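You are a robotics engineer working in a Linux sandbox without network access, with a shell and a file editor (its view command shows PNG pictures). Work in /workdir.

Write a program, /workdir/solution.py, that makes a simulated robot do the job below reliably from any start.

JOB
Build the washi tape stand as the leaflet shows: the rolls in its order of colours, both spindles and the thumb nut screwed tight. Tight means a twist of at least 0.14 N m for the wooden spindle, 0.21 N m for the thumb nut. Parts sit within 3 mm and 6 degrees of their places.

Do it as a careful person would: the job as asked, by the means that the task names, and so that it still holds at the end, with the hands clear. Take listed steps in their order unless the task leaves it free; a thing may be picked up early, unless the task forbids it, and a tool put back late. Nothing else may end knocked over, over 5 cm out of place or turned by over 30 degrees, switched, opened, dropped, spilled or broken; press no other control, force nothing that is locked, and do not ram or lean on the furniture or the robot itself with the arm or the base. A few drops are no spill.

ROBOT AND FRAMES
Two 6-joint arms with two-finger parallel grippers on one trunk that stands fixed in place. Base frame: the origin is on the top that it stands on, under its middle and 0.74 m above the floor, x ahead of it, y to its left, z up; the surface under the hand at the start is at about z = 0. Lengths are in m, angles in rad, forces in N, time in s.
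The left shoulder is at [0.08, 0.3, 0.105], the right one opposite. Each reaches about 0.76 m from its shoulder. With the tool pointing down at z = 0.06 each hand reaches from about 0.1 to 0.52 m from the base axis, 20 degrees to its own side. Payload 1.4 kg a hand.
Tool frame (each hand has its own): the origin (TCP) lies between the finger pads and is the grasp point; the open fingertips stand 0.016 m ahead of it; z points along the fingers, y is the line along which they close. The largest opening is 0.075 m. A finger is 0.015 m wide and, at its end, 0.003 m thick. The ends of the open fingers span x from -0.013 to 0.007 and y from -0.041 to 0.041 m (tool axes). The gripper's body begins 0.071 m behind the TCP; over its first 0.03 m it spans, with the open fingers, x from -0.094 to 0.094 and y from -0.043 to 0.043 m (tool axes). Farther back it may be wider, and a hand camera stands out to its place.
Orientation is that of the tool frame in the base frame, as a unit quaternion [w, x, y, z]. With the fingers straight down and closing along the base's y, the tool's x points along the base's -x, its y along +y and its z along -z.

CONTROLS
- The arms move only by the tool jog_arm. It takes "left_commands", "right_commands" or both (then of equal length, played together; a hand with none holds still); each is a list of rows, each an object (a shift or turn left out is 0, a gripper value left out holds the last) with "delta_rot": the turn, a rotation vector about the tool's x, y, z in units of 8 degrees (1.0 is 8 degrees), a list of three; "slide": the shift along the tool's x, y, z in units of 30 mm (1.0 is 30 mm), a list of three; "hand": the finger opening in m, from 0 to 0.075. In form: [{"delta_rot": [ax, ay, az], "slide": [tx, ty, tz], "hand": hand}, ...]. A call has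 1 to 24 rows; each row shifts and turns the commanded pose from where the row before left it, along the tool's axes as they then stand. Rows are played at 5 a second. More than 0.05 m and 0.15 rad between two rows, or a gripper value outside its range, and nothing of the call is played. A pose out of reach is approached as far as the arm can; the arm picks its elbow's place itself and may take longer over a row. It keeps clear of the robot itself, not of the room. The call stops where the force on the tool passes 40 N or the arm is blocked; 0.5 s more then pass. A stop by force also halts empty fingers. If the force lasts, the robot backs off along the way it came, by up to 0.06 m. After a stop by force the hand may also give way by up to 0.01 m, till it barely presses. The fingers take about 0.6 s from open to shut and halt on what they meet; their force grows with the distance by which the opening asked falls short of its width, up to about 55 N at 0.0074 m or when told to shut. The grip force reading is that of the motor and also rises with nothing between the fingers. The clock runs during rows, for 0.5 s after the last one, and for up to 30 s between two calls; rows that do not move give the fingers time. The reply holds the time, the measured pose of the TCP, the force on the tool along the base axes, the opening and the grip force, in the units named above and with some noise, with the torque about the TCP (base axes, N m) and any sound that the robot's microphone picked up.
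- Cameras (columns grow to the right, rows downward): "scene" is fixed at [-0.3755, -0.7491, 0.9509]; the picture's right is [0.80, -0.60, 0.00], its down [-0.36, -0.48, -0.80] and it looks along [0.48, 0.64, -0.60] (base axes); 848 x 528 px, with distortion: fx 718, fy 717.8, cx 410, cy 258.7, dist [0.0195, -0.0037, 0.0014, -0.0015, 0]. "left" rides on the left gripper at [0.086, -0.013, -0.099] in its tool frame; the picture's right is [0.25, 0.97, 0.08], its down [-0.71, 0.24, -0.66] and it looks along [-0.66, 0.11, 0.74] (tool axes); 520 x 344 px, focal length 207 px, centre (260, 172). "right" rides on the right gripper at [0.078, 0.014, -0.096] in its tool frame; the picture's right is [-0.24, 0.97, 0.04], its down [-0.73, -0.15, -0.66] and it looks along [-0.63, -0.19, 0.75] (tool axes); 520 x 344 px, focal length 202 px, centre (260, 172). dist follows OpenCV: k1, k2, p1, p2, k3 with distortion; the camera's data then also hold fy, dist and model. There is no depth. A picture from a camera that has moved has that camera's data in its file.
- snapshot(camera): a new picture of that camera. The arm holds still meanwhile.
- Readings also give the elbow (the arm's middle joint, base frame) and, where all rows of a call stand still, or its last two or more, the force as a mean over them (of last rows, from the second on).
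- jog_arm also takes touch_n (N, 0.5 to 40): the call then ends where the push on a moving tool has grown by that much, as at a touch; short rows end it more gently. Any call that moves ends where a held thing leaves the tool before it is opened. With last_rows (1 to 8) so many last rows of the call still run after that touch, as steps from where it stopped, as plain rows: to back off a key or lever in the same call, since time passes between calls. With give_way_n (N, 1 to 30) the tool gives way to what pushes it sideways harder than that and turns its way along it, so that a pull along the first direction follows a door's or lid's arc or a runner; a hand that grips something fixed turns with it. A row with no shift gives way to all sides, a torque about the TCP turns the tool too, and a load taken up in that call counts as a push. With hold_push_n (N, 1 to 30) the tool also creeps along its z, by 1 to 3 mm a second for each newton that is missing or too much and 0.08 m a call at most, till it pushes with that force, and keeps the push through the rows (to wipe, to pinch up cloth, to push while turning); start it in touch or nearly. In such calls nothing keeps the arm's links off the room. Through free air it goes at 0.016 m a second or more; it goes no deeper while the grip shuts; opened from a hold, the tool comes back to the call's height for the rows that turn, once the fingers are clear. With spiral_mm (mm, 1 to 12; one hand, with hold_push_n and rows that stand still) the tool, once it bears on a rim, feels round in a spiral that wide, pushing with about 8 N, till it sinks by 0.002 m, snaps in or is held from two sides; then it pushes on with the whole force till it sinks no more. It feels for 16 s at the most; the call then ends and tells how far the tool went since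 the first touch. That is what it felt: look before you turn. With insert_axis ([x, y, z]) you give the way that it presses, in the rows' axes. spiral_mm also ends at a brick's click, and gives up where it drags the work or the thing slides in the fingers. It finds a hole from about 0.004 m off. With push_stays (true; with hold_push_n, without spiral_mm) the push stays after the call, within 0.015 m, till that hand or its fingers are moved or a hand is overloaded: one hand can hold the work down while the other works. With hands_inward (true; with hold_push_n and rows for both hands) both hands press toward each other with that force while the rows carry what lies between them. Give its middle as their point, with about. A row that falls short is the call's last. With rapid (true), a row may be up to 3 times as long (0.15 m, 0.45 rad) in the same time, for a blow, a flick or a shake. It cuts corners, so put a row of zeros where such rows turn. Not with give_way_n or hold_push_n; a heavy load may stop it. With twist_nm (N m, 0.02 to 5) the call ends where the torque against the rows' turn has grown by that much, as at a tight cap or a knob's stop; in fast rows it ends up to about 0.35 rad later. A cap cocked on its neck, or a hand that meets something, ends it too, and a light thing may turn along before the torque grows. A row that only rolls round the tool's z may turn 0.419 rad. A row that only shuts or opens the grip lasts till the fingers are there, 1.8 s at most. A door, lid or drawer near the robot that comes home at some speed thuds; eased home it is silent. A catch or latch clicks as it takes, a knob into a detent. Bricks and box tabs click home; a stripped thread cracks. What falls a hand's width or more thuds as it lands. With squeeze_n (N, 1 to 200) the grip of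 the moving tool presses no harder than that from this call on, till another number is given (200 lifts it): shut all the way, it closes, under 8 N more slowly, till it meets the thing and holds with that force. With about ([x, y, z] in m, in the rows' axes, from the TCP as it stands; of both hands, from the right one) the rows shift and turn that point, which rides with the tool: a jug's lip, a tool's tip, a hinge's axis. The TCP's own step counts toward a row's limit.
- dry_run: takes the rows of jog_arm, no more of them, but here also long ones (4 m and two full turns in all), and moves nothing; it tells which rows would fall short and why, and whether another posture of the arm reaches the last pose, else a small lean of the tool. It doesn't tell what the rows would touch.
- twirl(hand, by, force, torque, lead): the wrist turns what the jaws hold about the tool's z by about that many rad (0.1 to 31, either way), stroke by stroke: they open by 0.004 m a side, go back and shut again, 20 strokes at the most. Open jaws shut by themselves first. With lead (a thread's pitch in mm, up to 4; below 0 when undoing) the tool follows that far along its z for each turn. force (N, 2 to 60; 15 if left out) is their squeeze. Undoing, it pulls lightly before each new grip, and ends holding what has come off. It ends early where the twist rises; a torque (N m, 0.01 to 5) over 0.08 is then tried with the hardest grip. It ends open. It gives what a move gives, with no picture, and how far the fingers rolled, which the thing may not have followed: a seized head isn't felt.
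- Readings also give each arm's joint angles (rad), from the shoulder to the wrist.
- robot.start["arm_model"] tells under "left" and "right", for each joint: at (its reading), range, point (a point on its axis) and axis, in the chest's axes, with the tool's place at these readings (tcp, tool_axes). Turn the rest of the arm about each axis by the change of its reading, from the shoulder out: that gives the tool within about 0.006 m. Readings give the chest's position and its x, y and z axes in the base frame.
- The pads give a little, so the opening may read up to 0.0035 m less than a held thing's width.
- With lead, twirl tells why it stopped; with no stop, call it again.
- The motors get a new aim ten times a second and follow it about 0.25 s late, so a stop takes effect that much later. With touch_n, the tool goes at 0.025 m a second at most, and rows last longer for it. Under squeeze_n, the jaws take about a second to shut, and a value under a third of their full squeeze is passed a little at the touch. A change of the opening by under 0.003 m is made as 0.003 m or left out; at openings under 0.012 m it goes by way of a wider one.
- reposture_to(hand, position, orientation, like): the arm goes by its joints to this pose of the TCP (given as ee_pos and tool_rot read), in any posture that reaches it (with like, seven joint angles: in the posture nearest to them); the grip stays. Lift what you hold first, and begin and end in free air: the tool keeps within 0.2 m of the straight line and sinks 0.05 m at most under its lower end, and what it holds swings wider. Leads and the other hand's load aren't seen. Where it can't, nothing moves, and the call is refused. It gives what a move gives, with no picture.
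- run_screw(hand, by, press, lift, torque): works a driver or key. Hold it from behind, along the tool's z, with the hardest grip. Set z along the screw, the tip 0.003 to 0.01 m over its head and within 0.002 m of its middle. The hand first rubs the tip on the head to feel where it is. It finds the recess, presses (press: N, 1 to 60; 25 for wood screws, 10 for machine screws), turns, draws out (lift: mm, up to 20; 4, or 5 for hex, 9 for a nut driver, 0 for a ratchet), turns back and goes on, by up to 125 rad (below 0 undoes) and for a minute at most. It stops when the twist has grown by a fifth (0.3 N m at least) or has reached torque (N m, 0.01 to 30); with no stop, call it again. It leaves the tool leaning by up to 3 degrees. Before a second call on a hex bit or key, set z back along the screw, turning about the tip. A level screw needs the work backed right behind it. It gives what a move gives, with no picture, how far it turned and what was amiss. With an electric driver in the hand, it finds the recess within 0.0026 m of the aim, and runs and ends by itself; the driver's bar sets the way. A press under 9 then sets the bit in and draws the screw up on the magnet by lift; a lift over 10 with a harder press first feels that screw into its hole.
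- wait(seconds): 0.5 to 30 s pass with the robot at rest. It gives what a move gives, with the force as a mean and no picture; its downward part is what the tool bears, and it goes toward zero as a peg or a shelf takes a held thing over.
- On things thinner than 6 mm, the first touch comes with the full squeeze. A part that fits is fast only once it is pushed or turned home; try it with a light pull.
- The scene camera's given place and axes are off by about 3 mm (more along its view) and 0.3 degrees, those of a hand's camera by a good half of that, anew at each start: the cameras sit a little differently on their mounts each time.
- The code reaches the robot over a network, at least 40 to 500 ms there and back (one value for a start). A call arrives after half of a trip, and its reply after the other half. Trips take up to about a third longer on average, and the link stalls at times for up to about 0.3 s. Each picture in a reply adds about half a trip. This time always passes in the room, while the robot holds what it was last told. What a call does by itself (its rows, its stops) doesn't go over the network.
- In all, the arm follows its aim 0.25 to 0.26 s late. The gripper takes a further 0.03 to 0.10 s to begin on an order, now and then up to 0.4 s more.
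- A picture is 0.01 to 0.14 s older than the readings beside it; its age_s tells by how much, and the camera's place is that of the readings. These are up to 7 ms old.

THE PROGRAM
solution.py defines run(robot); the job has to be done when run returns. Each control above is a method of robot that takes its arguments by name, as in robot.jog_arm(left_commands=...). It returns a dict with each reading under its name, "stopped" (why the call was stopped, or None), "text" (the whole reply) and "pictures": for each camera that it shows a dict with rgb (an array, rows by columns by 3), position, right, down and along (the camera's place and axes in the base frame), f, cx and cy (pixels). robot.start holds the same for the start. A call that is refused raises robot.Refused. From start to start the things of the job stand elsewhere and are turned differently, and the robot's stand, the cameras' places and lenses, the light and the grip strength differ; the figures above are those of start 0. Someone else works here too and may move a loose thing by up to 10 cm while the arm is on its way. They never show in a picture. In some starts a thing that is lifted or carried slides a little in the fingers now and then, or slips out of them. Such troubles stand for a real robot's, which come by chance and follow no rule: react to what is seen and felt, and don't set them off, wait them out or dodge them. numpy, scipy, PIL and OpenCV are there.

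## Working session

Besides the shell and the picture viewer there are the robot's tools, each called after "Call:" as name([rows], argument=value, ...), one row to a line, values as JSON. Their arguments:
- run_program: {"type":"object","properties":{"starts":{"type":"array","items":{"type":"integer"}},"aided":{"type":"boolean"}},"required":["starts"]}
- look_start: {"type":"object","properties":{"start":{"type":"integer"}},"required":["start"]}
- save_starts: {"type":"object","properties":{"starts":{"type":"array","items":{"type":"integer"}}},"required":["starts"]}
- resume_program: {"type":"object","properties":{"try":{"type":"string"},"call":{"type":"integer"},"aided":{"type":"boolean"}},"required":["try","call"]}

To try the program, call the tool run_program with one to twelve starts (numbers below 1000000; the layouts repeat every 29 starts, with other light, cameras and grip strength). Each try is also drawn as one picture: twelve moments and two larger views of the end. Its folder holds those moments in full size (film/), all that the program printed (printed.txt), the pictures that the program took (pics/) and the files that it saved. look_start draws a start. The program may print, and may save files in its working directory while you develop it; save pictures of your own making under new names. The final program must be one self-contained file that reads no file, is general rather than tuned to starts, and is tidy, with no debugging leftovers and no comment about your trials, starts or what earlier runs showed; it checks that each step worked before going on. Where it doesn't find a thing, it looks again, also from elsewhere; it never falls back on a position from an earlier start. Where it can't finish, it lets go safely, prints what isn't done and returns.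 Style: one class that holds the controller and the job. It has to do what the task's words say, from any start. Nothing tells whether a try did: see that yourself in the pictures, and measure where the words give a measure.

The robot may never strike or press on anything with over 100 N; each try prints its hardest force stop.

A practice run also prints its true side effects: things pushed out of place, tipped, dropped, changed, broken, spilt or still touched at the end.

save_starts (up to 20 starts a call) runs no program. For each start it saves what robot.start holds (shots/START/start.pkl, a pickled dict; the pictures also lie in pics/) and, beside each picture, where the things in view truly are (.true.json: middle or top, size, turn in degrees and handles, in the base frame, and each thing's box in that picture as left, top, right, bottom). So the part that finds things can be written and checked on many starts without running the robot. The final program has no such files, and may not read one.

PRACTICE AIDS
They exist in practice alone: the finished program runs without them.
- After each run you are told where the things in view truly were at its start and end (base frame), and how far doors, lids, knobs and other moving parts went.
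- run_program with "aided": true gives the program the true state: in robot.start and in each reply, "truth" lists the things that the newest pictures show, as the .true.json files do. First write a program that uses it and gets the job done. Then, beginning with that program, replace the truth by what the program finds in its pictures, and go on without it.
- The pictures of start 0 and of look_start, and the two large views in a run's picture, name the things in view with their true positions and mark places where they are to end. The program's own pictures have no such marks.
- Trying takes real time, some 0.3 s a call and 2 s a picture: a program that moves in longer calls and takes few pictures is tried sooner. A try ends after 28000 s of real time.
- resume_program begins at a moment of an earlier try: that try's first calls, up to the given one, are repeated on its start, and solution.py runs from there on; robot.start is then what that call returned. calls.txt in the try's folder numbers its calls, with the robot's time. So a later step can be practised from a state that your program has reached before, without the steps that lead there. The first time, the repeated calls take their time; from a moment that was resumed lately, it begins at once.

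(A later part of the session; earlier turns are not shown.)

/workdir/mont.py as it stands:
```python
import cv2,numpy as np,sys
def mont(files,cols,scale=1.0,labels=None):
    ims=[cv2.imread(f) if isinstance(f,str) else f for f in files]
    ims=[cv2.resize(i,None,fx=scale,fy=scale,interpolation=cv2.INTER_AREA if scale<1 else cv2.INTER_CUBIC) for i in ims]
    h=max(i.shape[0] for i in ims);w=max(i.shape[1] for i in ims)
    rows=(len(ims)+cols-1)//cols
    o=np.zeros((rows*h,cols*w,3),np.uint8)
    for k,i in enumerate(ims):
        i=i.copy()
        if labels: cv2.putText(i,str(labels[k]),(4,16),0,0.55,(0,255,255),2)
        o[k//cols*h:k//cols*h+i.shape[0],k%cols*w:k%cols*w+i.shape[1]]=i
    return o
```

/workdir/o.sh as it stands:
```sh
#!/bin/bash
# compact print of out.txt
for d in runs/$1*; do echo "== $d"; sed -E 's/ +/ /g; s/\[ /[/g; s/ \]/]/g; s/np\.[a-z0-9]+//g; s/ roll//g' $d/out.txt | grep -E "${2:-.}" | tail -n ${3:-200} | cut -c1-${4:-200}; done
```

```bash
cd /workdir && cat src/e_move.py src/f_survey.py src/g_carry.py
```

```text
    # ---------------------------------------------------------------- moving

    def _clearance(self, arm, q, gap, spare=(), load=None):
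        """For rows of joint angles, how far the gripper and its load keep from the table, from the known things, and
        from what may lie where the table is not known to be bare."""
        balls = gripper_hull(gap, arm.side)
        if load:
            points = load.shape.edges[::len(load.shape.edges) // 60 | 1, 0] @ load.R.T + load.p
            balls = np.r_[balls, np.c_[points, np.zeros(len(points))]]
        p, R = self._true_arm(arm, q)[:2]
        points, radii = p[:, None] + balls[:, :3] @ R.transpose(0, 2, 1), balls[:, 3]
        wall = np.interp(points[..., 1], TABLE[0, :, 1], self.wall)
        nearest = (wall - points[..., 0]) * np.cos(0.47) + points[..., 2] * np.sin(0.47)
        near = points[..., 0] < 0.17
        nearest[near] = np.minimum(nearest[near], distance_to(self.fixtures, points[near]))
        for part in self._known_parts():
            if part is not load and not any(part is other for other in spare):
                origin, axes = self._frame(part)
                near = length(points - origin - axes @ part.shape.middle) < part.shape.size + radii + 0.025
                nearest[near] = np.minimum(nearest[near], distance_to(part.shape.solids, (points[near] - origin) @ axes))
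        height = points[..., 2] - radii
        return np.array([height - self.floor, np.minimum(nearest - radii, 0.025),
                         np.where(self._is_bare(points), np.inf, height - CLUTTER_HEIGHT)]).min(2)

    def _is_bare(self, points):
        cells = np.clip(np.round((points - TABLE[0, 0])[..., :2] / CELL).astype(int), 0, np.array(self.bare.shape) - 1)
        return self.bare[cells[..., 0], cells[..., 1]]

    def _raised(self, arm, q, rise):
        """A posture above another, with the tool leaning outward where the wrist can bend no farther."""
        p, R = self._forward(arm, q)[:2]
        radial = (p - arm.origin) * [1, 1, 0]
        inward = unit(radial) * np.clip(4 * (length(radial) - 0.25), -0.3, 1)
        return np.clip(self._inverse(arm, p + rise * (UP - inward), R), *(arm.limits + [0.03, -0.03]).T) if rise else q

    def _route(self, arm, start, goal, gap):
        """The lowest way between two postures that keeps clear of things, and by how much it does."""
        ends = self._forward(arm, np.array([start, goal]))[0]
        tight = np.minimum(self._clearance(arm, np.array([start, goal]), gap, load=arm.held), 0)[:, None] - 0.001
        best = None
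        rises = (0, 0.03, 0.07, 0.12, 0.18)
        for up, down in sorted(((a, b) for a in rises for b in rises), key=sum):
            path = [start, self._raised(arm, start, up), self._raised(arm, goal, down), goal]
            way = np.concatenate([np.linspace(a, b, int(np.abs(b - a) @ [16, 16, 12, 8, 8, 4]) + 2)[1:]
                                  for a, b in zip(path, path[1:])])
            wanted = np.minimum((tight + 0.2 * length(self._forward(arm, way)[0][:, None] - ends)).min(2), 0.02)
            margin = (self._clearance(arm, way, gap, load=arm.held) - wanted).min()
            if best is None or margin > best[1] + 0.002:
                best = [q for q, last in zip(path[1:], path) if q is not last], margin
            if best[1] > -0.002:
                break
        return best

    def _travel(self, arm, goal, opening=None):
        gap = arm.gap if opening is None else max(opening, arm.gap)
        if self._leeway(arm, goal) < -0.15:
            raise RuntimeError("a pose is out of reach")
        path, margin = self._route(arm, arm.q, goal, gap)
        if margin < -0.004: self.say('tight route', margin * 1e3) #D
        self._follow(arm, path, opening)

    def _glide(self, arm, p, R, **options):
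        """Take the tool to a pose along a straight line."""
        start, axes = self._tool(arm)
        turn = rotation_vector(R @ axes.T)
        shares = np.linspace(0, 1, int(length(p - start) / 0.015) + 2)[1:, None]
        self._trace(arm, start + shares * (p - start), spin(shares * turn) @ axes, **options)

    def _trace(self, arm, p, R, **options):
        """Take the tool through some poses."""
        path = self._joints_for(arm, p, R)
        if self._leeway(arm, path).min() < -0.25:
            raise RuntimeError("a pose is out of reach")
        self._follow(arm, np.clip(path, *arm.limits.T), **options)

    def _rise(self, arm, height, **options):
        p, R = self._tool(arm)
        self._glide(arm, p + height * UP, R, **options)

    def _nudge(self, arm, point, shift, tolerance=(0.0003, 0.0008, 0.0003), **options):
        """Shift a point that rides with the tool a little, sideways, up and outward each by one joint alone.

        Every move has some scatter, but a joint that need not move stays put by its friction. Tells whether any had to.
        """
        points, axes = self._true_arm(arm, arm.q)[2:]
        joints = [0, 1, 3]
        effects = np.cross(axes, point - points)[joints]
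        turns = np.linalg.solve(effects.T, shift)
        q = arm.q.copy()
        q[joints] += turns * (np.abs(turns) * length(effects) > tolerance)
        if (q == arm.q).all():
            return False
        self._follow(arm, [q], **options)
        return True

    def _grip(self, arm, opening, **options):
        self._jog(arm, [{"hand": float(opening)}], **options)

    # ---------------------------------------------------------------- grasping

    @staticmethod
    def _holds(part, tilts):
        """A part's poses in the tool frame when it is pinched with the tool tilted against its axis."""
        R = (about("y", np.array(tilts)) @ TOOL_DOWN).transpose(0, 2, 1)
        return PINCH - GRIPS[part.kind].height * R[..., 2], R

    def _reaches(self, arm, part, holds, p, R, rises):
        """How an arm can have a part at a pose, and at some heights above it.

        For each hold and each turn about the part's own axis it gives the tool's pose and a cost, which is infinite
        where the arm cannot reach or would run into something.
        """
        turns = about("z", np.arange(0, 6.28, np.pi if part.kind == "bar" else TURN_STEP))
        tool_R = R @ turns @ holds[1].transpose(0, 2, 1)[:, None]
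        tool_p = p - (tool_R @ holds[0][:, None, :, None])[..., 0]
        q = self._joints_for(arm, tool_p + np.array(rises)[:, None, None, None] * UP, tool_R)
        leeway = self._leeway(arm, q).min(0)
        cost = np.full(leeway.shape, np.inf)
        ok = (leeway > 0.03) & (tool_R[..., 2, 2] < -0.3) & (np.abs(tool_R[..., 2, 1]) < 0.14)
        if ok.any():
            floor, room, clutter = self._clearance(arm, q[0][ok], GRIPS[part.kind].width + 0.014, spare=[part])
            cost[ok] = (np.where((floor > -0.001) & (room > 0.001), 0, np.inf) + 0.004 / (np.abs(room) + 0.001)
                        + 0.02 / leeway[ok] + 4 * (1 + tool_R[ok][:, 2, 2]) + 0.1 * np.abs(q[0][ok][:, 5])
                        - 20 * np.minimum(clutter, 0))
        return Record(p=tool_p, R=tool_R, cost=cost)

    def _tool_for(self, arm, p, R, like):
        """The tool pose that puts the held part at a pose, turned about the part's axis to be nearest to `like`."""
        part = arm.held
        x = R.T @ like @ part.R[:, 0]
        turn = np.round(heading(x) / np.pi) * np.pi if part.kind == "bar" else heading(x)
        tool_R = R @ about("z", turn) @ part.R.T
        return p - tool_R @ part.p, tool_R

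    @staticmethod
    def _feels(arm, part):
        """Whether the jaws are as far apart as a part is wide."""
        return -0.006 < arm.gap - GRIPS[part.kind].width < 0.002

    def _seize(self, arm, part, squeeze=None):
        self._grip(arm, 0, squeeze_n=squeeze or GRIPS[part.kind].squeeze)
        if not self._feels(arm, part):
            self.say('gap', arm.gap) #D
            raise RuntimeError(f"the jaws missed the {part.name}")

    def _centre_in_jaws(self, part):
        """Tell the filter that the jaws have a part squarely between them."""
        lever = GRIPS[part.kind].height * part.R[:, 2]
        lines = [part.R[:, 2], part.R[:, 0]][:2 if part.kind == "bar" else 1]
        across = np.eye(3)[1]
        slopes = np.array([np.r_[across, np.cross(lever, across)]] + [np.r_[0, 0, 0, np.cross(line, across)] for line in lines])
        errors = np.array([part.p + lever] + lines)[:, 1]
        weights = np.array([0.0003, 0.006, 0.006][:len(errors)]) ** -2
        self._learn(slopes @ np.eye(len(self.covariance))[part.slot], np.diag(weights), -weights * errors)

    def _let_go(self, arm, carrier):
        part, arm.held = arm.held, None
        self._hand_over(part, carrier)
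        self._grip(arm, GRIPS[part.kind].width + 0.013)

    # ---------------------------------------------------------------- looking round

    def _park(self, arm):
        """Fold an arm away to its own side."""
        turn = about("z", arm.side * 1.1)
        goal = self._inverse(arm, arm.origin + turn @ [0.2, 0, 0.13], turn @ about("y", -0.4) @ TOOL_DOWN)
        if np.abs(goal - arm.q).max() > 0.1:
            self._travel(arm, goal, FULL_OPENING)

    def _vantages(self, arm, points, count, facing):
        """Some postures high above the things from which, taken together, the hand's camera sees points well."""
        azimuth, reach, height, tilt, lean, roll = self.random.uniform(
            [-1.5, 0.17, 0.16, 0, -0.3, -2], [1.5, 0.45, 0.27, 0.7, 0.3, 2], (2500, 6)).T
        turn = about("z", azimuth)
        q = self._joints_for(arm, arm.origin * [1, 1, 0] + reach[:, None] * turn[..., 0] + height[:, None] * UP,
                             turn @ about("y", -tilt) @ about("x", lean) @ about("z", roll) @ TOOL_DOWN)
        q = q[self._leeway(arm, q) > 0.05]
        q = q[self._clearance(arm, q, FULL_OPENING).min(0) > 0.024]
        camera = self.cameras[arm.name]
        p, R = self._true_arm(arm, q)[:2]
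        local = (points - p[:, None]) @ R
        rays = (local - camera.p) @ R.transpose(0, 2, 1)
        merit = sample(camera.clear, project(camera, local)) * np.clip(-2 * np.sum(unit(rays) * facing, -1) - 0.6, 0, 1)
        merit *= (0.3 / length(rays)) ** 2
        chosen = []
        for _ in range(count):
            chosen.append(np.argmin(np.exp(-1.5 * (merit + merit[chosen].sum(0))).sum(1)
                                    + sum(1e3 * (np.abs(q - q[k]).max(1) < 0.4) for k in chosen)))
        return sorted(q[chosen], key=lambda angles: (angles[5] > 0, angles[0] * np.sign(angles[5])))

    def _make_way_for(self, arm):
        self._park(self.right if arm is self.left else self.left)
        self.busy = arm

    def _look_at(self, arm, points, count, facing=UP):
        """Look at some points from a number of places, and give the views one by one."""
        self._make_way_for(arm)
        for q in self._vantages(arm, points, count, facing):
            self._travel(arm, q, FULL_OPENING)
            yield self._study(self._snapshot(arm.name))

    def _look_everywhere(self):
        area = TABLE[12:-28:10, 15:-10:10].reshape(-1, 3)
        area = area[distance_to(self.fixtures, area + 0.01 * UP) > 0.01]
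        for arm in self.arms.values():
            self._park(arm)
        yield self._study(self._snapshot("scene"))
        yield from self._look_at(self.right, area[area[:, 1] < 0.15], 4)
        yield from self._look_at(self.left, area[area[:, 1] > -0.15], 8)

    def _survey(self):
        """Find all parts, the table's free places and the front of the base. The rolls serve to calibrate the arms."""
        views = []
        for needed in (0.55, 0.45, 0.3):
            for view in self._look_everywhere():
                views.append(view)
                for roll in self.rolls.values():
                    if roll.p is None or roll.misses > 1:
                        self._find(roll, [view], 0.2)
            for view in views:
                with self._recalled(view):
                    self._place_camera(view)
            for part in self.parts:
                if part.p is None or self._evidence(part, part.p, part.R, views) < needed:
                    self._find(part, views, needed)
            missing = [part.name for part in self.parts if part.p is None]
            if not missing:
                break
        else:
            raise RuntimeError("not found: " + ", ".join(missing))
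        self._map_table(views)
        self.floor = 0.0
        self.covariance *= 2
        self._find_front(views)

    def _find_front(self, views):
        for _ in range(5):
            if self._read_label(views):
                return
            sides = np.outer([1, -1], self.base.R[:, 1])
            views = views + list(self._look_at(self.busy, self.base.p + PLATE_HALF[1] * sides, 2, sides))
        raise RuntimeError("the label on the base cannot be seen")

    def _find_again(self, part):
        """Look for a part that is not where it was: first round its last place, then all over the table."""
        views = []
        if part.p is not None:
            around = self._frame(part)[0] * [1, 1, 0] + np.mgrid[-2:3, -2:3, 0:1].reshape(3, -1).T * 0.045
            if part is not self.base:
                part.p = None
            views = list(self._look_at(self.busy, around, 3)) + [self._study(self._snapshot("scene"))]
        self.floor = ROD_TOP + 0.015
        found = self._find(part, views, 0.5)
        for needed in (0.55, 0.35):
            if not found:
                views += self._look_everywhere()
                found = self._find(part, views, needed)
        if not found:
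            raise RuntimeError(f"the {part.name} cannot be found")
        self.floor = 0.0
        if part is self.base:
            self._find_front(views)

    def _look(self, arm, *last):
        """Take a picture with a hand's camera as it stands, allowing for things having been nudged."""
        for part in self._known_parts():
            if part.carrier is None:
                self._add_doubt(part, [0.0002, 0.0002, 0, 0, 0, 0.002 * (part.kind in ("base", "bar"))])
        view = self._study(self._snapshot(arm.name), last)
        self.said(view, arm) #D
        return view.seen

    # ---------------------------------------------------------------- fetching parts

    def _free_poses(self, part):
        """Some poses on bare table where a part could be put down to be taken again."""
        points = TABLE[45:115:4, ::4].reshape(-1, 3)
        edge = cv2.distanceTransform(np.uint8(self.bare), cv2.DIST_L2, 5)[45:115:4, ::4].ravel() * CELL
        reach = np.max([length((points - arm.origin)[:, :2]) for arm in self.arms.values()], 0)
        merit = np.minimum(np.minimum(self._room(points, part), edge), 0.08) - 0.15 * np.maximum(reach - 0.4, 0)
        spots = []
        for k in np.argsort(-merit)[:200]:
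            if len(spots) < 10 and all(length(points[k] - spot) > 0.05 for spot in spots):
                spots.append(points[k])
        ways = [(np.eye(3), part.shape.middle[2])]
        if part.kind == "bar" or part.R[2, 2] < 0.7:
            ways += [self._ways_to_rest(part, direction)[-1] for direction in np.arange(0.5, 6.28, np.pi / 3)]
        for spot in spots:
            for R, height in ways:
                p = spot + height * UP - R @ part.shape.middle
                shadow = (p + part.shape.edges[::7, 0] @ R.T) * [1, 1, 0]
                if self._is_bare(shadow + 0.012 * unit(shadow - spot)).all() and self._room(shadow, part).min() > 0.015:
                    yield p, R

    def _plan(self, part, seat):
        """Choose the arm and the grasp for a part, and where to put it down if no one grasp can take it to its seat."""
        arms, holds = list(self.arms.values()), self._holds(part, TILTS)
        grasps = [self._reaches(arm, part, holds, part.p, part.R, (0, 0.035)) for arm in arms]
        here = np.array([reach.cost.min(1) for reach in grasps])
        there = np.array([self._seat_reaches(arm, part, holds, seat).cost.min(1) for arm in arms])
        stops, onward = [None], [there]
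        if (here + there).min() > there.min() + 2:
            stops += self._free_poses(part)
            via = np.array([[self._reaches(arm, part, holds, *stop, (0, 0.035)).cost.min(1) for arm in arms]
                            for stop in stops[1:]]).reshape(-1, *there.shape)
            for _ in range(2):
                onward = [there, *(via + 1.2 + (via + np.min(onward, 0)).min((1, 2), keepdims=True))]
        total = here + np.array(onward)
        stop, a, tilt = np.unravel_index(total.argmin(), total.shape)
        turn = grasps[a].cost[tilt].argmin()
        self.say('plan', part.name, arms[a].name, 'cost', total.min(), here.min(), there.min(), 'tilt', np.degrees(TILTS[tilt]), 'via', stops[stop] and (stops[stop][0], stops[stop][1][2, 2])) #D
        return Record(cost=total.min(), arm=arms[a], p=grasps[a].p[tilt, turn], R=grasps[a].R[tilt, turn], stop=stops[stop])

    def _pick(self, arm, part, p, R):
        """Take a part from the table with the tool at a pose."""
        offset, axes = (p - part.p) @ part.R, part.R.T @ R
        self._make_way_for(arm)
        self._travel(arm, self._joints_for(arm, p + 0.04 * UP, R), GRIPS[part.kind].width + 0.014)
        for rise in (0.012, 0.002):
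            self.covariance[part.slot, part.slot] += self._resting_doubt(part.kind, part.R, 0.002, 0.03)
            if self._look(arm, part).get(part.name) is False:
                raise RuntimeError(f"the {part.name} is not where it was")
            self._glide(arm, part.p + part.R @ offset + rise * UP, part.R @ axes)
        for _ in range(4):
            tool = self._tool(arm)[0]
            if not self._nudge(arm, tool, part.p + part.R @ offset - tool, (0.0007, 0.0005, 0.0007)):
                break
        self._seize(arm, part)
        arm.held = part
        self._hand_over(part, arm)
        self._add_doubt(part, [0.0005, 0.005, 0.0005, 0.05, 0.01, 0.05])
        self._centre_in_jaws(part)
        self.say('seized', arm.gap * 1e3, part.p * 1e3, arm.force) #D
        self._rise(arm, 0.035)

    def _check_hold(self, arm):
        """Make sure that the jaws still have their part, and see how it sits in them."""
        part = arm.held
        if not self._feels(arm, part):
            raise RuntimeError(f"the {part.name} has slipped out")
        for slide in (0.002, 0.006):
            self._add_doubt(part, [slide, 0.0002, slide, 0.002, 25 * slide, 0.002])
            seen = self._look(arm, part)
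            if seen.get(part.name):
                break
        return seen

    def _set_down(self, arm, p, R):
        """Put the held part on the table at a pose."""
        part = arm.held
        reach = self._reaches(arm, part, (part.p[None], part.R[None]), p, R, (0.002, 0.025))
        if np.isinf(reach.cost.min()):
            raise RuntimeError(f"the {part.name} cannot be put down there")
        like = reach.R[0, reach.cost.argmin()]
        self._travel(arm, self._joints_for(arm, *self._tool_for(arm, p + 0.025 * UP, R, like)))
        self._check_hold(arm)
        self._glide(arm, *self._tool_for(arm, p + 0.005 * UP, R, like))
        self._glide(arm, *self._tool_for(arm, p - 0.002 * UP, R, like), free=False)
        self._let_go(arm, None)
        self.say('set down', part.p * 1e3, part.R[:, 2], arm.force) #D
        self._rest(part, np.r_[part.p[:2], p[2]], R, 0.002, 0.03)
        self._rise(arm, 0.04)

    def _fetch(self, part, seat):
        """Get a part into a hand that can take it to its seat, and give that arm."""
        for _ in range(4):
            plan = self._plan(part, seat)
            if np.isinf(plan.cost):
                break
            self._pick(plan.arm, part, plan.p, plan.R)
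            if plan.stop is None:
                return plan.arm
            self._set_down(plan.arm, *plan.stop)
        raise RuntimeError(f"no grasp takes the {part.name} to its place")
```

```bash
cd /workdir && cat src/h_mount.py dev.py build.py ed.py sh.py
```

```text
    # ---------------------------------------------------------------- mounting parts

    def _over(self, seat, height):
        """The pose on a seat's axis at a height."""
        return self.base.p + self.base.R @ [seat.x, 0, height], self.base.R

    def _height(self, part):
        return self._frame(part)[0][2]

    def _seat_reaches(self, arm, part, holds, seat, top=None):
        """Like _reaches, for a part on its seat's axis. With a thread, `stroke` tells how far it can then be turned."""
        low = max(seat.z, 0.03) if part.kind == "roll" else seat.z
        reach = self._reaches(arm, part, holds, *self._over(seat, low), (0, (top or seat.entry + 0.008) - low))
        if seat.twist:
            ahead = np.array([np.roll(reach.cost, k, 1) for k in range(17)])
            steps = np.cumprod(np.isfinite(ahead), 0).sum(0) - 1
            reach.stroke = steps * TURN_STEP
            reach.cost = np.where(steps > 3, 0.3 * reach.cost + 24 / np.maximum(steps, 1) + 12 * (1 + reach.R[..., 2, 2]), np.inf)
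        return reach

    def _line_up(self, arm, seat, like, offset):
        """Bring the held part just above the top of what it goes onto."""
        part = arm.held
        self._travel(arm, self._joints_for(arm, *self._tool_for(arm, *self._over(seat, seat.entry + 0.014), like)))
        self._add_doubt(self.base, [0.001, 0.001, 0, 0, 0, 0.01])
        if self._check_hold(arm).get(self.base.name) is False and self.base.misses:
            raise RuntimeError("the base is not where it was")
        p, R = self._over(seat, seat.entry + 0.004)
        self._glide(arm, *self._tool_for(arm, p + offset, R, like))
        self._look(arm, part)
        for _ in range(7):
            point = self._frame(part)[0]
            shift = self._over(seat, seat.entry + 0.003)[0] + offset - point
            if not self._nudge(arm, point, shift, (seat.play, 0.001, seat.play)):
                break
        self.say('lined up', _, self.where(part, seat)) #D

    def _push(self, arm, depth, radii=(), turn=0.0):
        """Aim the held part, upright, some way below where it is; on the way rub it round in circles, or turn it."""
        point = self._frame(arm.held)[0]
        p, R = self._tool_for(arm, point, self.base.R, self._tool(arm)[1])
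        radii = np.r_[np.repeat(radii, 7), 0]
        shifts = radii[:, None] * about("z", 0.9 * np.arange(len(radii)))[..., 0] - depth * UP
        turns = about("z", np.linspace(0, turn, len(radii) + 1)[1:])
        self._trace(arm, point + turns @ (p - point) + shifts, turns @ R, free=False)
        sunk = point[2] - self._height(arm.held)
        self.say('push', depth * 1e3, len(radii), turn, 'sunk', sunk * 1e3, self.where(arm.held), arm.force, arm.twist) #D
        return sunk

    def _slide_on(self, arm, seat):
        """Lower the lined-up part onto its seat, working it past whatever it catches on. Tells whether it got there."""
        part = arm.held
        self._nudge(arm, self._frame(part)[0], -0.008 * UP, free=False)
        self.say('first', self.where(part), arm.force) #D
        rubs = 0
        caught = self._height(part) > seat.entry - 0.0025
        while self._height(part) > seat.clear:
            if caught:
                rubs += 1
                if rubs > (2 if self._height(part) > seat.entry - 0.004 else 5):
                    return False
                self._push(arm, 0.0025, (0.0015, 0.0025, 0.0035) if rubs % 2 else (0.003, 0.004, 0.005))
            caught = self._push(arm, 0.006) < 0.003
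        heights = np.arange(seat.z - 0.001, max(self._height(part), seat.z), 0.002)
        p, R = self._tool_for(arm, self._frame(part)[0] * [1, 1, 0], self.base.R, self._tool(arm)[1])
        room = self._clearance(arm, self._joints_for(arm, p + np.outer(heights, UP), R), arm.gap, spare=[part])[1]
        lowest = heights[np.argmax(room >= min(0.001, room[-1]))] if part.kind == "roll" else heights[0]
        self._glide(arm, p + lowest * UP, R, free=False, pace=0.008)
        self.say('down', lowest * 1e3, self.where(part), arm.force) #D
        for _ in range(3):
            if self._height(part) > lowest + 0.004:
                self._push(arm, 0.006, (0.002,))
        return self._height(part) < lowest + 0.008

    def _start_thread(self, arm, stroke):
        """Turn the lined-up part onto its thread. Tells whether it then holds against a light pull."""
        self._nudge(arm, self._frame(arm.held)[0], -0.007 * UP, free=False)
        self.say('first', self.where(arm.held), arm.force) #D
        self._push(arm, 0.003, (0.0015, 0.0025, 0.0035))
        self._push(arm, 0.004, (0.002, 0.002, 0), -stroke)
        return self._push(arm, -0.007) > -0.0035

    def _put_on(self, part, seat):
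        """Fetch a part and leave it on its seat, or on the first turn of its thread."""
        arm = self._fetch(part, seat)
        for attempt in range(10):
            reach = self._seat_reaches(arm, part, (part.p[None], part.R[None]), seat, seat.entry)
            if np.isinf(reach.cost.min()):
                raise RuntimeError(f"the {part.name} sits badly in the jaws")
            best = 0, reach.cost.argmin()
            offset = 0.0007 * np.sqrt(max(attempt - 1, 0)) * about("z", 2.4 * attempt)[:, 0]
            self._line_up(arm, seat, reach.R[best], offset)
            if self._start_thread(arm, reach.stroke[best]) if seat.twist else self._slide_on(arm, seat):
                self._let_go(arm, self.base)
                part.p, part.R = np.array([seat.x, 0, seat.z + THREAD_LENGTH * bool(seat.twist)]), np.eye(3)
                self._set_doubt(part.slot, np.diag(np.square([seat.play, seat.play, 0.001, 0.005, 0.005, 0.005])))
                return
            self._rise(arm, seat.entry + 0.01 - self._height(part))
        raise RuntimeError(f"the {part.name} does not go on")

    def _screw_down(self, part, seat):
        """Turn a started part stroke by stroke until it is tight."""
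        holds = self._holds(part, TILTS)
        reaches = {arm.name: self._seat_reaches(arm, part, holds, seat, seat.z + THREAD_LENGTH) for arm in self.arms.values()}
        arm = min(self.arms.values(), key=lambda each: reaches[each.name].cost.min() + 2 * (each is not self.busy))
        reach, opening = reaches[arm.name], GRIPS[part.kind].width + 0.013
        if np.isinf(reach.cost.min()):
            raise RuntimeError(f"no hand can turn the {part.name}")
        tilt, turn = np.unravel_index(reach.cost.argmin(), reach.cost.shape)
        stroke = reach.stroke[tilt, turn]
        self.say('screw', arm.name, np.degrees(TILTS[tilt]), np.degrees(stroke)) #D

        def poses(start, end, sink=0.0, step=0.27):
            R = about("z", -np.linspace(start, end, int(abs(end - start) / step) + 2)[1:]) @ reach.R[tilt, turn]
            return self._frame(part)[0] - sink * UP - R @ holds[0][tilt], R

        self._make_way_for(arm)
        p, R = self._tool(arm)
        angle = stroke / 2 + wrap(heading(reach.R[tilt, turn][:, 1]) - heading(R[:, 1]) - stroke / 2)
        if length(p - poses(angle, angle)[0][0]) > 0.012 or abs(angle - stroke / 2) > stroke / 2 + 0.4:
            angle = stroke / 2
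            self._travel(arm, self._raised(arm, self._joints_for(arm, *poses(angle, angle))[0], 0.03), opening)
            self._look(arm, part)
            self._trace(arm, *poses(angle, angle))
        turned = 0.0
        while turned < 2 * np.pi * (THREAD_LENGTH / THREAD_PITCH + 5):
            self._trace(arm, *poses(angle, 0), rapid=True)
            self._add_doubt(part, [0, 0, 0.0004, 0, 0, 0])
            self._look(arm, part)
            self._seize(arm, part)
            self._trace(arm, *poses(0, stroke, 0.001), rapid=True, free=False)
            angle, turned, twist = stroke, turned + stroke, arm.twist
            part.p[2] = max(part.p[2] - THREAD_PITCH * stroke / (2 * np.pi), seat.z)
            self.say('stroke', turned / 6.283, 'z', part.p[2] * 1e3, 'twist', twist, 'lag', rotation_vector(self._tool(arm)[1] @ poses(stroke, stroke)[1][0].T)[2], arm.force, self.true(part)) #D
            self._grip(arm, opening)
            if twist > 0.2 and part.p[2] < seat.z + 0.003:
                angle = stroke / 2
                self._trace(arm, *poses(stroke, angle - 0.3), rapid=True)
                self._seize(arm, part, 200)
                for step in range(6):
                    self._trace(arm, *poses(angle - 0.3 + 0.1 * step, angle - 0.2 + 0.1 * step, 0.002, 0.03), free=False)
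                    self.say('tighten', arm.twist, arm.force, self.robot.last['text'][-200:] if 'crack' in self.robot.last['text'] else '') #D
                twist = arm.twist
                self._grip(arm, opening)
                if twist > seat.twist + 0.15:
                    return
        raise RuntimeError(f"the {part.name} does not get tight")

    def _mount(self, part, seat):
        """Do one step of the leaflet, from whatever state the part is in."""
        for other in self.parts:
            if other.carrier is None and (other.p is None or other.misses > 1):
                self._find_again(other)
        if part.carrier is not self.base:
            self._put_on(part, seat)
        if seat.twist:
            self._screw_down(part, seat)
        arm = self.busy
        self._rise(arm, max(0.115 - self._tool(arm)[0][2], 0.015))
        self._look(arm, part)
        self.say('MOUNTED', part.name, part.p * 1e3, self.true(part), self.true(self.base)) #D

    def _recover(self, part):
        """After a setback, get the hand empty and clear, and mark the part to be looked for again."""
        arm = self.busy
        if arm.held and self._feels(arm, arm.held):
            self._rise(arm, 0.02)
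            held = arm.held
            for pose in self._free_poses(held):
                if np.isfinite(self._reaches(arm, held, (held.p[None], held.R[None]), *pose, (0.002, 0.025)).cost.min()):
                    return self._set_down(arm, *pose)
        if arm.held:
            self._let_go(arm, None)
        else:
            self._grip(arm, max(arm.gap, GRIPS[part.kind].width + 0.013))
        self._follow(arm, [self._raised(arm, arm.q, 0.04)])
        part.misses = 2

    def build(self):
        """Do the whole job, and say what is left undone if it cannot be finished."""
        def seat(x, z, entry, play, clear=0.0, twist=0.0):
            return Record(x=x, z=z, entry=entry, play=play, clear=clear, twist=twist)

        tube_top = PLATE_TOP + TUBE_LENGTH
        steps = [(spindle, seat(x, PLATE_TOP, STUD_TOP, 0.0004, twist=SPINDLE_TWIST))
                 for spindle, x in zip(self.spindles, (-STUD_OFFSET, STUD_OFFSET))]
        steps.append((self.tube, seat(0, PLATE_TOP, ROD_TOP, 0.0005, clear=0.087)))
        steps += [(self.rolls[colour], seat(x, PLATE_TOP + k * ROLL_HEIGHT, PLATE_TOP + SPINDLE_LENGTH, 0.001, clear=0.075))
                  for k, layer in enumerate(ROLL_LAYERS) for colour, x in zip(layer, (-STUD_OFFSET, STUD_OFFSET))]
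        steps.append((self.bar, seat(0, tube_top, ROD_TOP, 0.0005, clear=0.086)))
        steps.append((self.nut, seat(0, tube_top + BAR_HEIGHT, ROD_TOP, 0.0004, twist=NUT_TWIST)))
        self.steps = steps #D
        if self.robot.dry: return #D
        if self.floor: #D
            self._survey()
        for part, place in steps:
            if getattr(part, 'done', 0): continue #D
            self.checkpoint(part.name) #D
            for attempt in range(5):
                try:
                    if attempt:
                        self._recover(part)
                    self._mount(part, place)
                    part.done = 1 #D
                    break
                except RuntimeError as setback:
                    self.say('SETBACK', setback) #D
            else:
                return
        self._park(self.busy)
        self.say('ALL DONE') #D
"""Development harness: logging proxy, checkpoints."""
import sys,pickle,time,os,traceback
sys.path.insert(0,'/workdir')
from core import *
import core
np.set_printoptions(precision=2,suppress=True,linewidth=220)
class Proxy:
    dry=False
    def __init__(s,robot):
        s._r=robot;s.start=dict(robot.start);s.Refused=robot.Refused
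        s.log=[('start',{},s.start)];s.last=s.start;s.truth=s.start.get('truth');s.base=0
    def __getattr__(s,name):
        def f(**k):
            r=getattr(s._r,name)(**k);s.log.append((name,k,r))
            if 'time' in r: s.last=r
            if r.get('truth'): s.truth=r['truth']
            extra=[x for x in r.get('text','').split('\n') if x and not x.startswith(('left','right','chest','time'))]
            if name!='snapshot' and any(w in ' '.join(extra) for w in('hear','sound','thud','crack','click','stop','short')): print('TEXT',s.n,extra)
            return r
        return f
    @property
    def n(s): return s.base+len(s.log)-1
def fmt(x):
    if isinstance(x,(float,np.floating)): return '%.2f'%x
    if isinstance(x,np.ndarray): return '['+' '.join(('%.1f' if np.abs(x).max()>1.001 else '%.2f')%v for v in x.ravel())+']'
    if isinstance(x,(tuple,list)): return '('+' '.join(fmt(v) for v in x)+')'
    return str(x)
def say(b,*a): print('#%d %.0fs'%(b.robot.n,b.robot.last['time']),*[fmt(x) for x in a],flush=True)
STATES=[]
def said(b,v,arm):
    h=arm.held;sc=getattr(v,'scores',{})
    STATES.append((b.robot.n,v.p,v.R,v.gap,{p.name:b._frame(p) for p in b._known_parts()},dict(v.seen),sc))
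    b.say(' look',sum(x==True for x in v.seen.values()),'base',sc.get('base'),[(n.split()[0],sc[n]) for n,x in v.seen.items() if x==False],*(('held',sc.get(h.name),h.p*1e3,h.R[:2,2]*57.3) if h else ()))
def where(b,part,seat=None):
    p,R=b._frame(part);l=(p-b.base.p)@b.base.R
    l[0]-=np.round(l[0]/STUD_OFFSET)*STUD_OFFSET
    return l*1e3,R[:2,2]*57.3
def true(b,part):
    p,R=b._frame(part);key=part.name.split()[0]
    L=[t for t in b.robot.truth or [] if key in t['name'] and part.kind in t['name']]
    if not L: return ''
    t=min(L,key=lambda t:length(p[:2]-t['centre'][:2]));return 'T',np.r_[t['centre'][:2],t['foot_top_z'][0]]*1e3,int(t['yaw']),t['tilt']
def checkpoint(b,tag):
    r=b.robot;b.robot=None
    pickle.dump((r.n,b),open(f'ck_{r.n}.pkl','wb'));b.robot=r
    b.say('== STEP',tag)
for f in (say,said,where,true,checkpoint): setattr(StandBuilder,f.__name__,f)
def restore(robot,path):
    n,b=pickle.load(open(path,'rb'));b.robot=robot;robot.base=n
    for part in b.parts: part.shape=SHAPES[part.kind]
    return b
def harness(robot,main):
    so=sys.stdout;sys.stdout=open('out.txt','w',buffering=1)
    r=Proxy(robot)
    try: main(r)
    except Exception:
        traceback.print_exc(file=sys.stdout);print(traceback.format_exc()[-400:],file=so)
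    for n,a,x in r.log:
        for p in x.get('pictures',{}).values(): p['rgb']=cv2.imencode('.png',p['rgb'])[1]
    pickle.dump(r.log,open('log.pkl','wb'));pickle.dump((r.base,STATES),open('states.pkl','wb'))
    sys.stdout=so
import glob,sys
src=''.join(open(f).read() for f in sorted(glob.glob('/workdir/src/*.py')))
open('/workdir/core.py','w').write(src)
def sub(f,a,b,n=1):
    f='/workdir/src/'+f+'.py';s=open(f).read();assert a in s,(f,a);open(f,'w').write(s.replace(a,b,n))
import sys,glob,os
from mont import *
# usage: sh.py run first last cols scale [gamma]
run=glob.glob('runs/'+sys.argv[1]+'*')[0] if not os.path.isdir('runs/'+sys.argv[1]) else 'runs/'+sys.argv[1]
fs=sorted(glob.glob(run+'/pics/*.png'),key=lambda f:int(os.path.basename(f).split('_')[0]))
fs=fs[int(sys.argv[2]):int(sys.argv[3]) or None]
g=float(sys.argv[6]) if len(sys.argv)>6 else 1
ims=[(255*(cv2.resize(cv2.imread(f),(520,344),interpolation=cv2.INTER_AREA)/255.)**g).astype(np.uint8) for f in fs]
cv2.imwrite('tmp/m1.jpg',mont(ims,int(sys.argv[4]),float(sys.argv[5]),[os.path.basename(f)[:-4] for f in fs]))
```

```bash
cd /workdir && ./o.sh 017_start104 'SETBACK|STEP|tighten|TEXT|MOUNTED|plan|screw' 120 170
```

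```text
== runs/017_start104
#33 79s == STEP spindle 1
#33 79s plan spindle 1 left cost 7.49 0.48 2.89 tilt 52.00 via ([0.16 0.02 0.00] 1.00)
#49 101s plan spindle 1 left cost 3.14 0.21 2.89 tilt 0.00 via None
#74 141s screw left 0.00 135.00
#157 273s tighten 0.50 [-0.80 0.70 0.10] 
#158 275s tighten 0.63 [-0.8 1.0 2.8] 
#159 276s tighten 0.55 [-2.2 -0.7 0.6] 
#160 278s tighten 0.44 [-0.50 -1.00 0.30] 
#161 279s tighten 0.50 [-0.70 0.40 0.80] 
#162 281s tighten 0.33 [-0.3 -2.4 2.4] 
#165 283s MOUNTED spindle 1 [-48.5 -0.2 18.0] (T [299.0 272.0 12.0] -146 0) (T [290.0 225.0 -7.0] -101 0)
#165 283s == STEP spindle 2
#165 283s plan spindle 2 left cost 8.10 1.89 2.54 tilt 52.00 via ([0.16 0.01 0.00] 1.00)
#167 288s SETBACK the spindle 2 is not where it was
#176 300s plan spindle 2 left cost 7.96 1.85 2.54 tilt 52.00 via ([0.16 0.04 0.00] 1.00)
#178 308s SETBACK the spindle 2 is not where it was
#187 322s plan spindle 2 left cost 8.12 1.41 2.55 tilt 52.00 via ([0.16 0.04 0.00] 1.00)
#204 348s plan spindle 2 left cost 2.79 0.22 2.55 tilt -7.00 via None
#217 364s SETBACK the base is not where it was
#235 389s plan spindle 2 left cost 2.99 0.20 2.74 tilt -7.00 via None
#255 419s screw left -7.00 150.00
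#328 542s tighten 0.50 [-0.6 -1.4 1.5] 
#329 543s tighten 0.33 [2.9 -1.6 1.1] 
#330 545s tighten 0.51 [-0.6 -2.3 2.3] 
#331 546s tighten 0.52 [-0.7 -2.2 1.8] 
#332 548s tighten 0.61 [-2.2 -3.1 2.3] 
#333 549s tighten 0.55 [-2.9 -1.7 3.5] 
#336 552s MOUNTED spindle 2 [47.6 0.3 18.1] (T [268.0 185.0 12.0] 117 0) (T [284.0 230.0 -7.0] -109 0)
#336 552s == STEP brass tube
#336 552s plan brass tube left cost 1.06 0.23 0.76 tilt -7.00 via None
#368 594s MOUNTED brass tube [-0.2 0.7 19.9] (T [293.0 227.0 11.0] -69 0) (T [284.0 230.0 -7.0] -109 0)
#368 594s == STEP red
#368 594s plan red left cost 0.73 0.25 0.48 tilt 0.00 via None
#396 637s MOUNTED red [-48.8 -0.7 18.2] (T [299.0 275.0 11.0] -49 0) (T [284.0 230.0 -7.0] -109 0)
#396 637s == STEP teal
#396 637s plan teal left cost 0.70 0.25 0.45 tilt 0.00 via None
#517 828s SETBACK the teal does not go on
#524 836s plan teal left cost 0.66 0.20 0.45 tilt 0.00 via None
#614 973s MOUNTED teal [48.0 0.0 18.0] (T [269.0 183.0 56.0] 109 15) (T [284.0 230.0 -7.0] -109 0)
#614 973s == STEP orange
#614 973s plan orange left cost 0.98 0.28 0.69 tilt 0.00 via None
#636 998s MOUNTED orange [-49.1 0.5 33.5] (T [301.0 275.0 26.0] 150 0) (T [284.0 230.0 -7.0] -109 0)
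#636 998s == STEP blue
#636 998s plan blue left cost 0.80 0.22 0.58 tilt 0.00 via None
#694 1087s MOUNTED blue [48.0 0.0 33.0] (T [268.0 185.0 26.0] 111 0) (T [284.0 230.0 -7.0] -109 0)
#694 1087s == STEP yellow
#694 1087s plan yellow left cost 0.90 0.23 0.64 tilt -7.00 via None
#716 1111s MOUNTED yellow [-48.2 -0.0 48.2] (T [300.0 274.0 41.0] 120 0) (T [284.0 230.0 -7.0] -109 0)
#716 1111s == STEP purple
#716 1111s plan purple left cost 0.97 0.35 0.62 tilt 0.00 via None
#737 1135s MOUNTED purple [46.9 -0.7 47.7] (T [268.0 185.0 41.0] 171 0) (T [284.0 230.0 -7.0] -109 0)
#737 1135s == STEP green
#737 1135s plan green left cost 0.80 0.20 0.58 tilt 0.00 via None
#757 1156s MOUNTED green [-48.1 0.0 63.2] (T [300.0 274.0 56.0] 113 0) (T [284.0 230.0 -7.0] -109 0)
#757 1156s == STEP pink
#757 1156s plan pink left cost 1.11 0.24 0.60 tilt -14.00 via None
#783 1183s MOUNTED pink [47.2 0.4 63.0] (T [269.0 185.0 56.0] -45 0) (T [284.0 230.0 -7.0] -109 0)
#783 1183s == STEP keeper bar
#783 1183s plan keeper bar left cost 0.87 0.32 0.55 tilt 0.00 via None
#806 1208s MOUNTED keeper bar [-0.1 -0.0 82.7] (T [285.0 229.0 75.0] 71 2) (T [284.0 230.0 -7.0] -109 0)
#806 1208s == STEP thumb nut
#806 1208s plan thumb nut left cost 2.22 0.33 1.89 tilt 0.00 via None
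#832 1249s screw left 0.00 225.00
#885 1357s tighten 0.35 [1.1 -1.6 1.0] 
#886 1358s tighten 0.53 [-0.70 0.80 0.00] 
#887 1360s tighten 0.60 [-1.2 -0.4 0.0] 
#888 1361s tighten 0.65 [-0.10 1.00 0.20] 
#889 1363s tighten 0.44 [0.60 0.50 0.20] 
#890 1364s tighten 0.30 [2.2 0.5 2.3] 
#914 1411s tighten 0.40 [0.4 -0.3 2.4] 
#915 1412s tighten 0.32 [0.5 1.2 4.3] 
#916 1414s tighten 0.29 [0.0 -0.4 1.8] 
#917 1415s tighten 0.59 [3.5 1.3 1.1] 
#918 1417s tighten 0.55 [1.5 0.4 2.1] 
#919 1418s tighten 0.61 [1.6 -2.1 3.0] 
#922 1421s MOUNTED thumb nut [-0.1 -0.6 93.2] (T [287.0 228.0 86.0] -16 0) (T [287.0 228.0 -7.0] -113 0)
```

```bash
cd /workdir && ./o.sh 017_start106 . 80 190
```

```text
== runs/017_start106
#28 39s find base 13 2.43 [309.1 95.6 0.0] [0.00 -0.00 1.00]
#28 39s find keeper bar 13 2.29 [334.1 311.0 0.0] [-0.00 -0.00 1.00]
#28 39s find spindle 1 13 1.51 [421.4 -206.7 14.0] [0.72 0.70 -0.00]
#28 39s find spindle 2 13 1.04 [438.0 117.0 14.0] [-0.98 0.22 -0.00]
#28 39s find brass tube 13 2.02 [157.1 42.6 0.0] [-0.00 0.00 1.00]
#28 39s find thumb nut 13 2.09 [158.8 -59.0 0.0] [-0.00 0.00 1.00]
#28 39s label 10.96 -92.85
#28 39s == STEP spindle 1
#28 39s plan spindle 1 right cost 10.59 0.82 3.18 tilt -100.00 via ([0.19 -0.22 0.01] 0.00)
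#31 62s look 3 base None ()
#33 63s look 2 base None ()
#39 69s seized 27.00 [49.0 -0.0 1.9] [0.2 -1.4 0.1]
#42 74s look 9 base None () held 0.98 [49.4 0.1 0.9] [-56.5 0.0]
#45 77s set down [187.1 -219.4 15.6] [-0.85 0.52 -0.00] [0.60 -0.40 0.60]
#46 78s plan spindle 1 left cost 7.96 0.34 3.18 tilt 45.00 via ([0.30 0.25 0.00] 1.00)
#51 93s look 5 base None ()
#53 94s look 4 base None ()
#59 100s gap 0.00
#59 100s SETBACK the jaws missed the spindle 1
#68 112s find spindle 1 4 0.96 [185.2 -219.1 14.0] [-0.86 0.51 0.00]
#68 112s plan spindle 1 left cost 7.98 0.34 3.17 tilt 45.00 via ([0.30 0.25 0.00] 1.00)
#70 117s look 5 base None ()
#72 119s look 5 base None ()
#78 125s gap 0.00
#78 125s SETBACK the jaws missed the spindle 1
#80 128s tight route -24.70
#88 142s find spindle 1 4 0 None None
#115 178s find spindle 1 17 0.16 [485.5 300.0 14.0] [0.30 0.95 0.00]
#142 223s find spindle 1 30 0.28 [485.5 300.0 14.0] [0.30 0.95 0.00]
#142 223s SETBACK the spindle 1 cannot be found
#171 273s find spindle 1 13 -0.18 [512.3 45.6 14.0] [0.10 1.00 0.00]
#198 321s find spindle 1 26 0.30 [506.8 368.0 14.0] [-0.31 -0.95 -0.00]
#198 321s SETBACK the spindle 1 cannot be found
#227 371s find spindle 1 13 0.33 [508.0 89.4 14.0] [-0.10 -0.99 -0.00]
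#254 410s find spindle 1 26 0.48 [508.0 89.4 14.0] [-0.10 -0.99 -0.00]
#254 410s plan spindle 1 left cost inf inf 3.17 tilt 0.00 via None
#254 410s SETBACK no grasp takes the spindle 1 to its place
```

```bash
cd /workdir && ls runs/017_start106/pics/*.png | head -40 | xargs -n1 basename | tr '\n' ' '; ls runs/017_start106; python3 sh.py 017_start106 16 28 4 0.75; sed -n 46,62p runs/017_start106/calls.txt | cut -c1-200
```

```text
000_left.png 000_right.png 000_scene.png 004_scene.png 006_right.png 009_right.png 011_right.png 013_right.png 017_left.png 020_left.png 022_left.png 024_left.png 027_left.png 029_left.png 031_left.png 034_left.png 038_right.png 040_right.png 051_right.png 063_left.png 065_left.png 077_left.png 079_left.png 082_left.png 083_scene.png 085_left.png 088_left.png 101_left.png 103_left.png 106_left.png 107_scene.png 109_scene.png 111_right.png 113_right.png 116_right.png 118_right.png 121_left.png 124_left.png 126_left.png 128_left.png calls.txt
ck_28.pkl
film
film.png
log.pkl
out.txt
pics
printed.txt
solution.py
states.pkl
46 77.8 s jog_arm
47 84.8 s jog_arm
48 86.0 s jog_arm
49 91.4 s jog_arm
50 93.0 s jog_arm
51 93.0 s snapshot
52 94.0 s jog_arm
53 94.1 s snapshot
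54 95.2 s jog_arm
55 95.9 s jog_arm
56 96.7 s jog_arm
57 97.5 s jog_arm
58 98.2 s jog_arm
59 100.0 s jog_arm
60 100.9 s jog_arm
61 102.1 s jog_arm
62 105.3 s jog_arm
```

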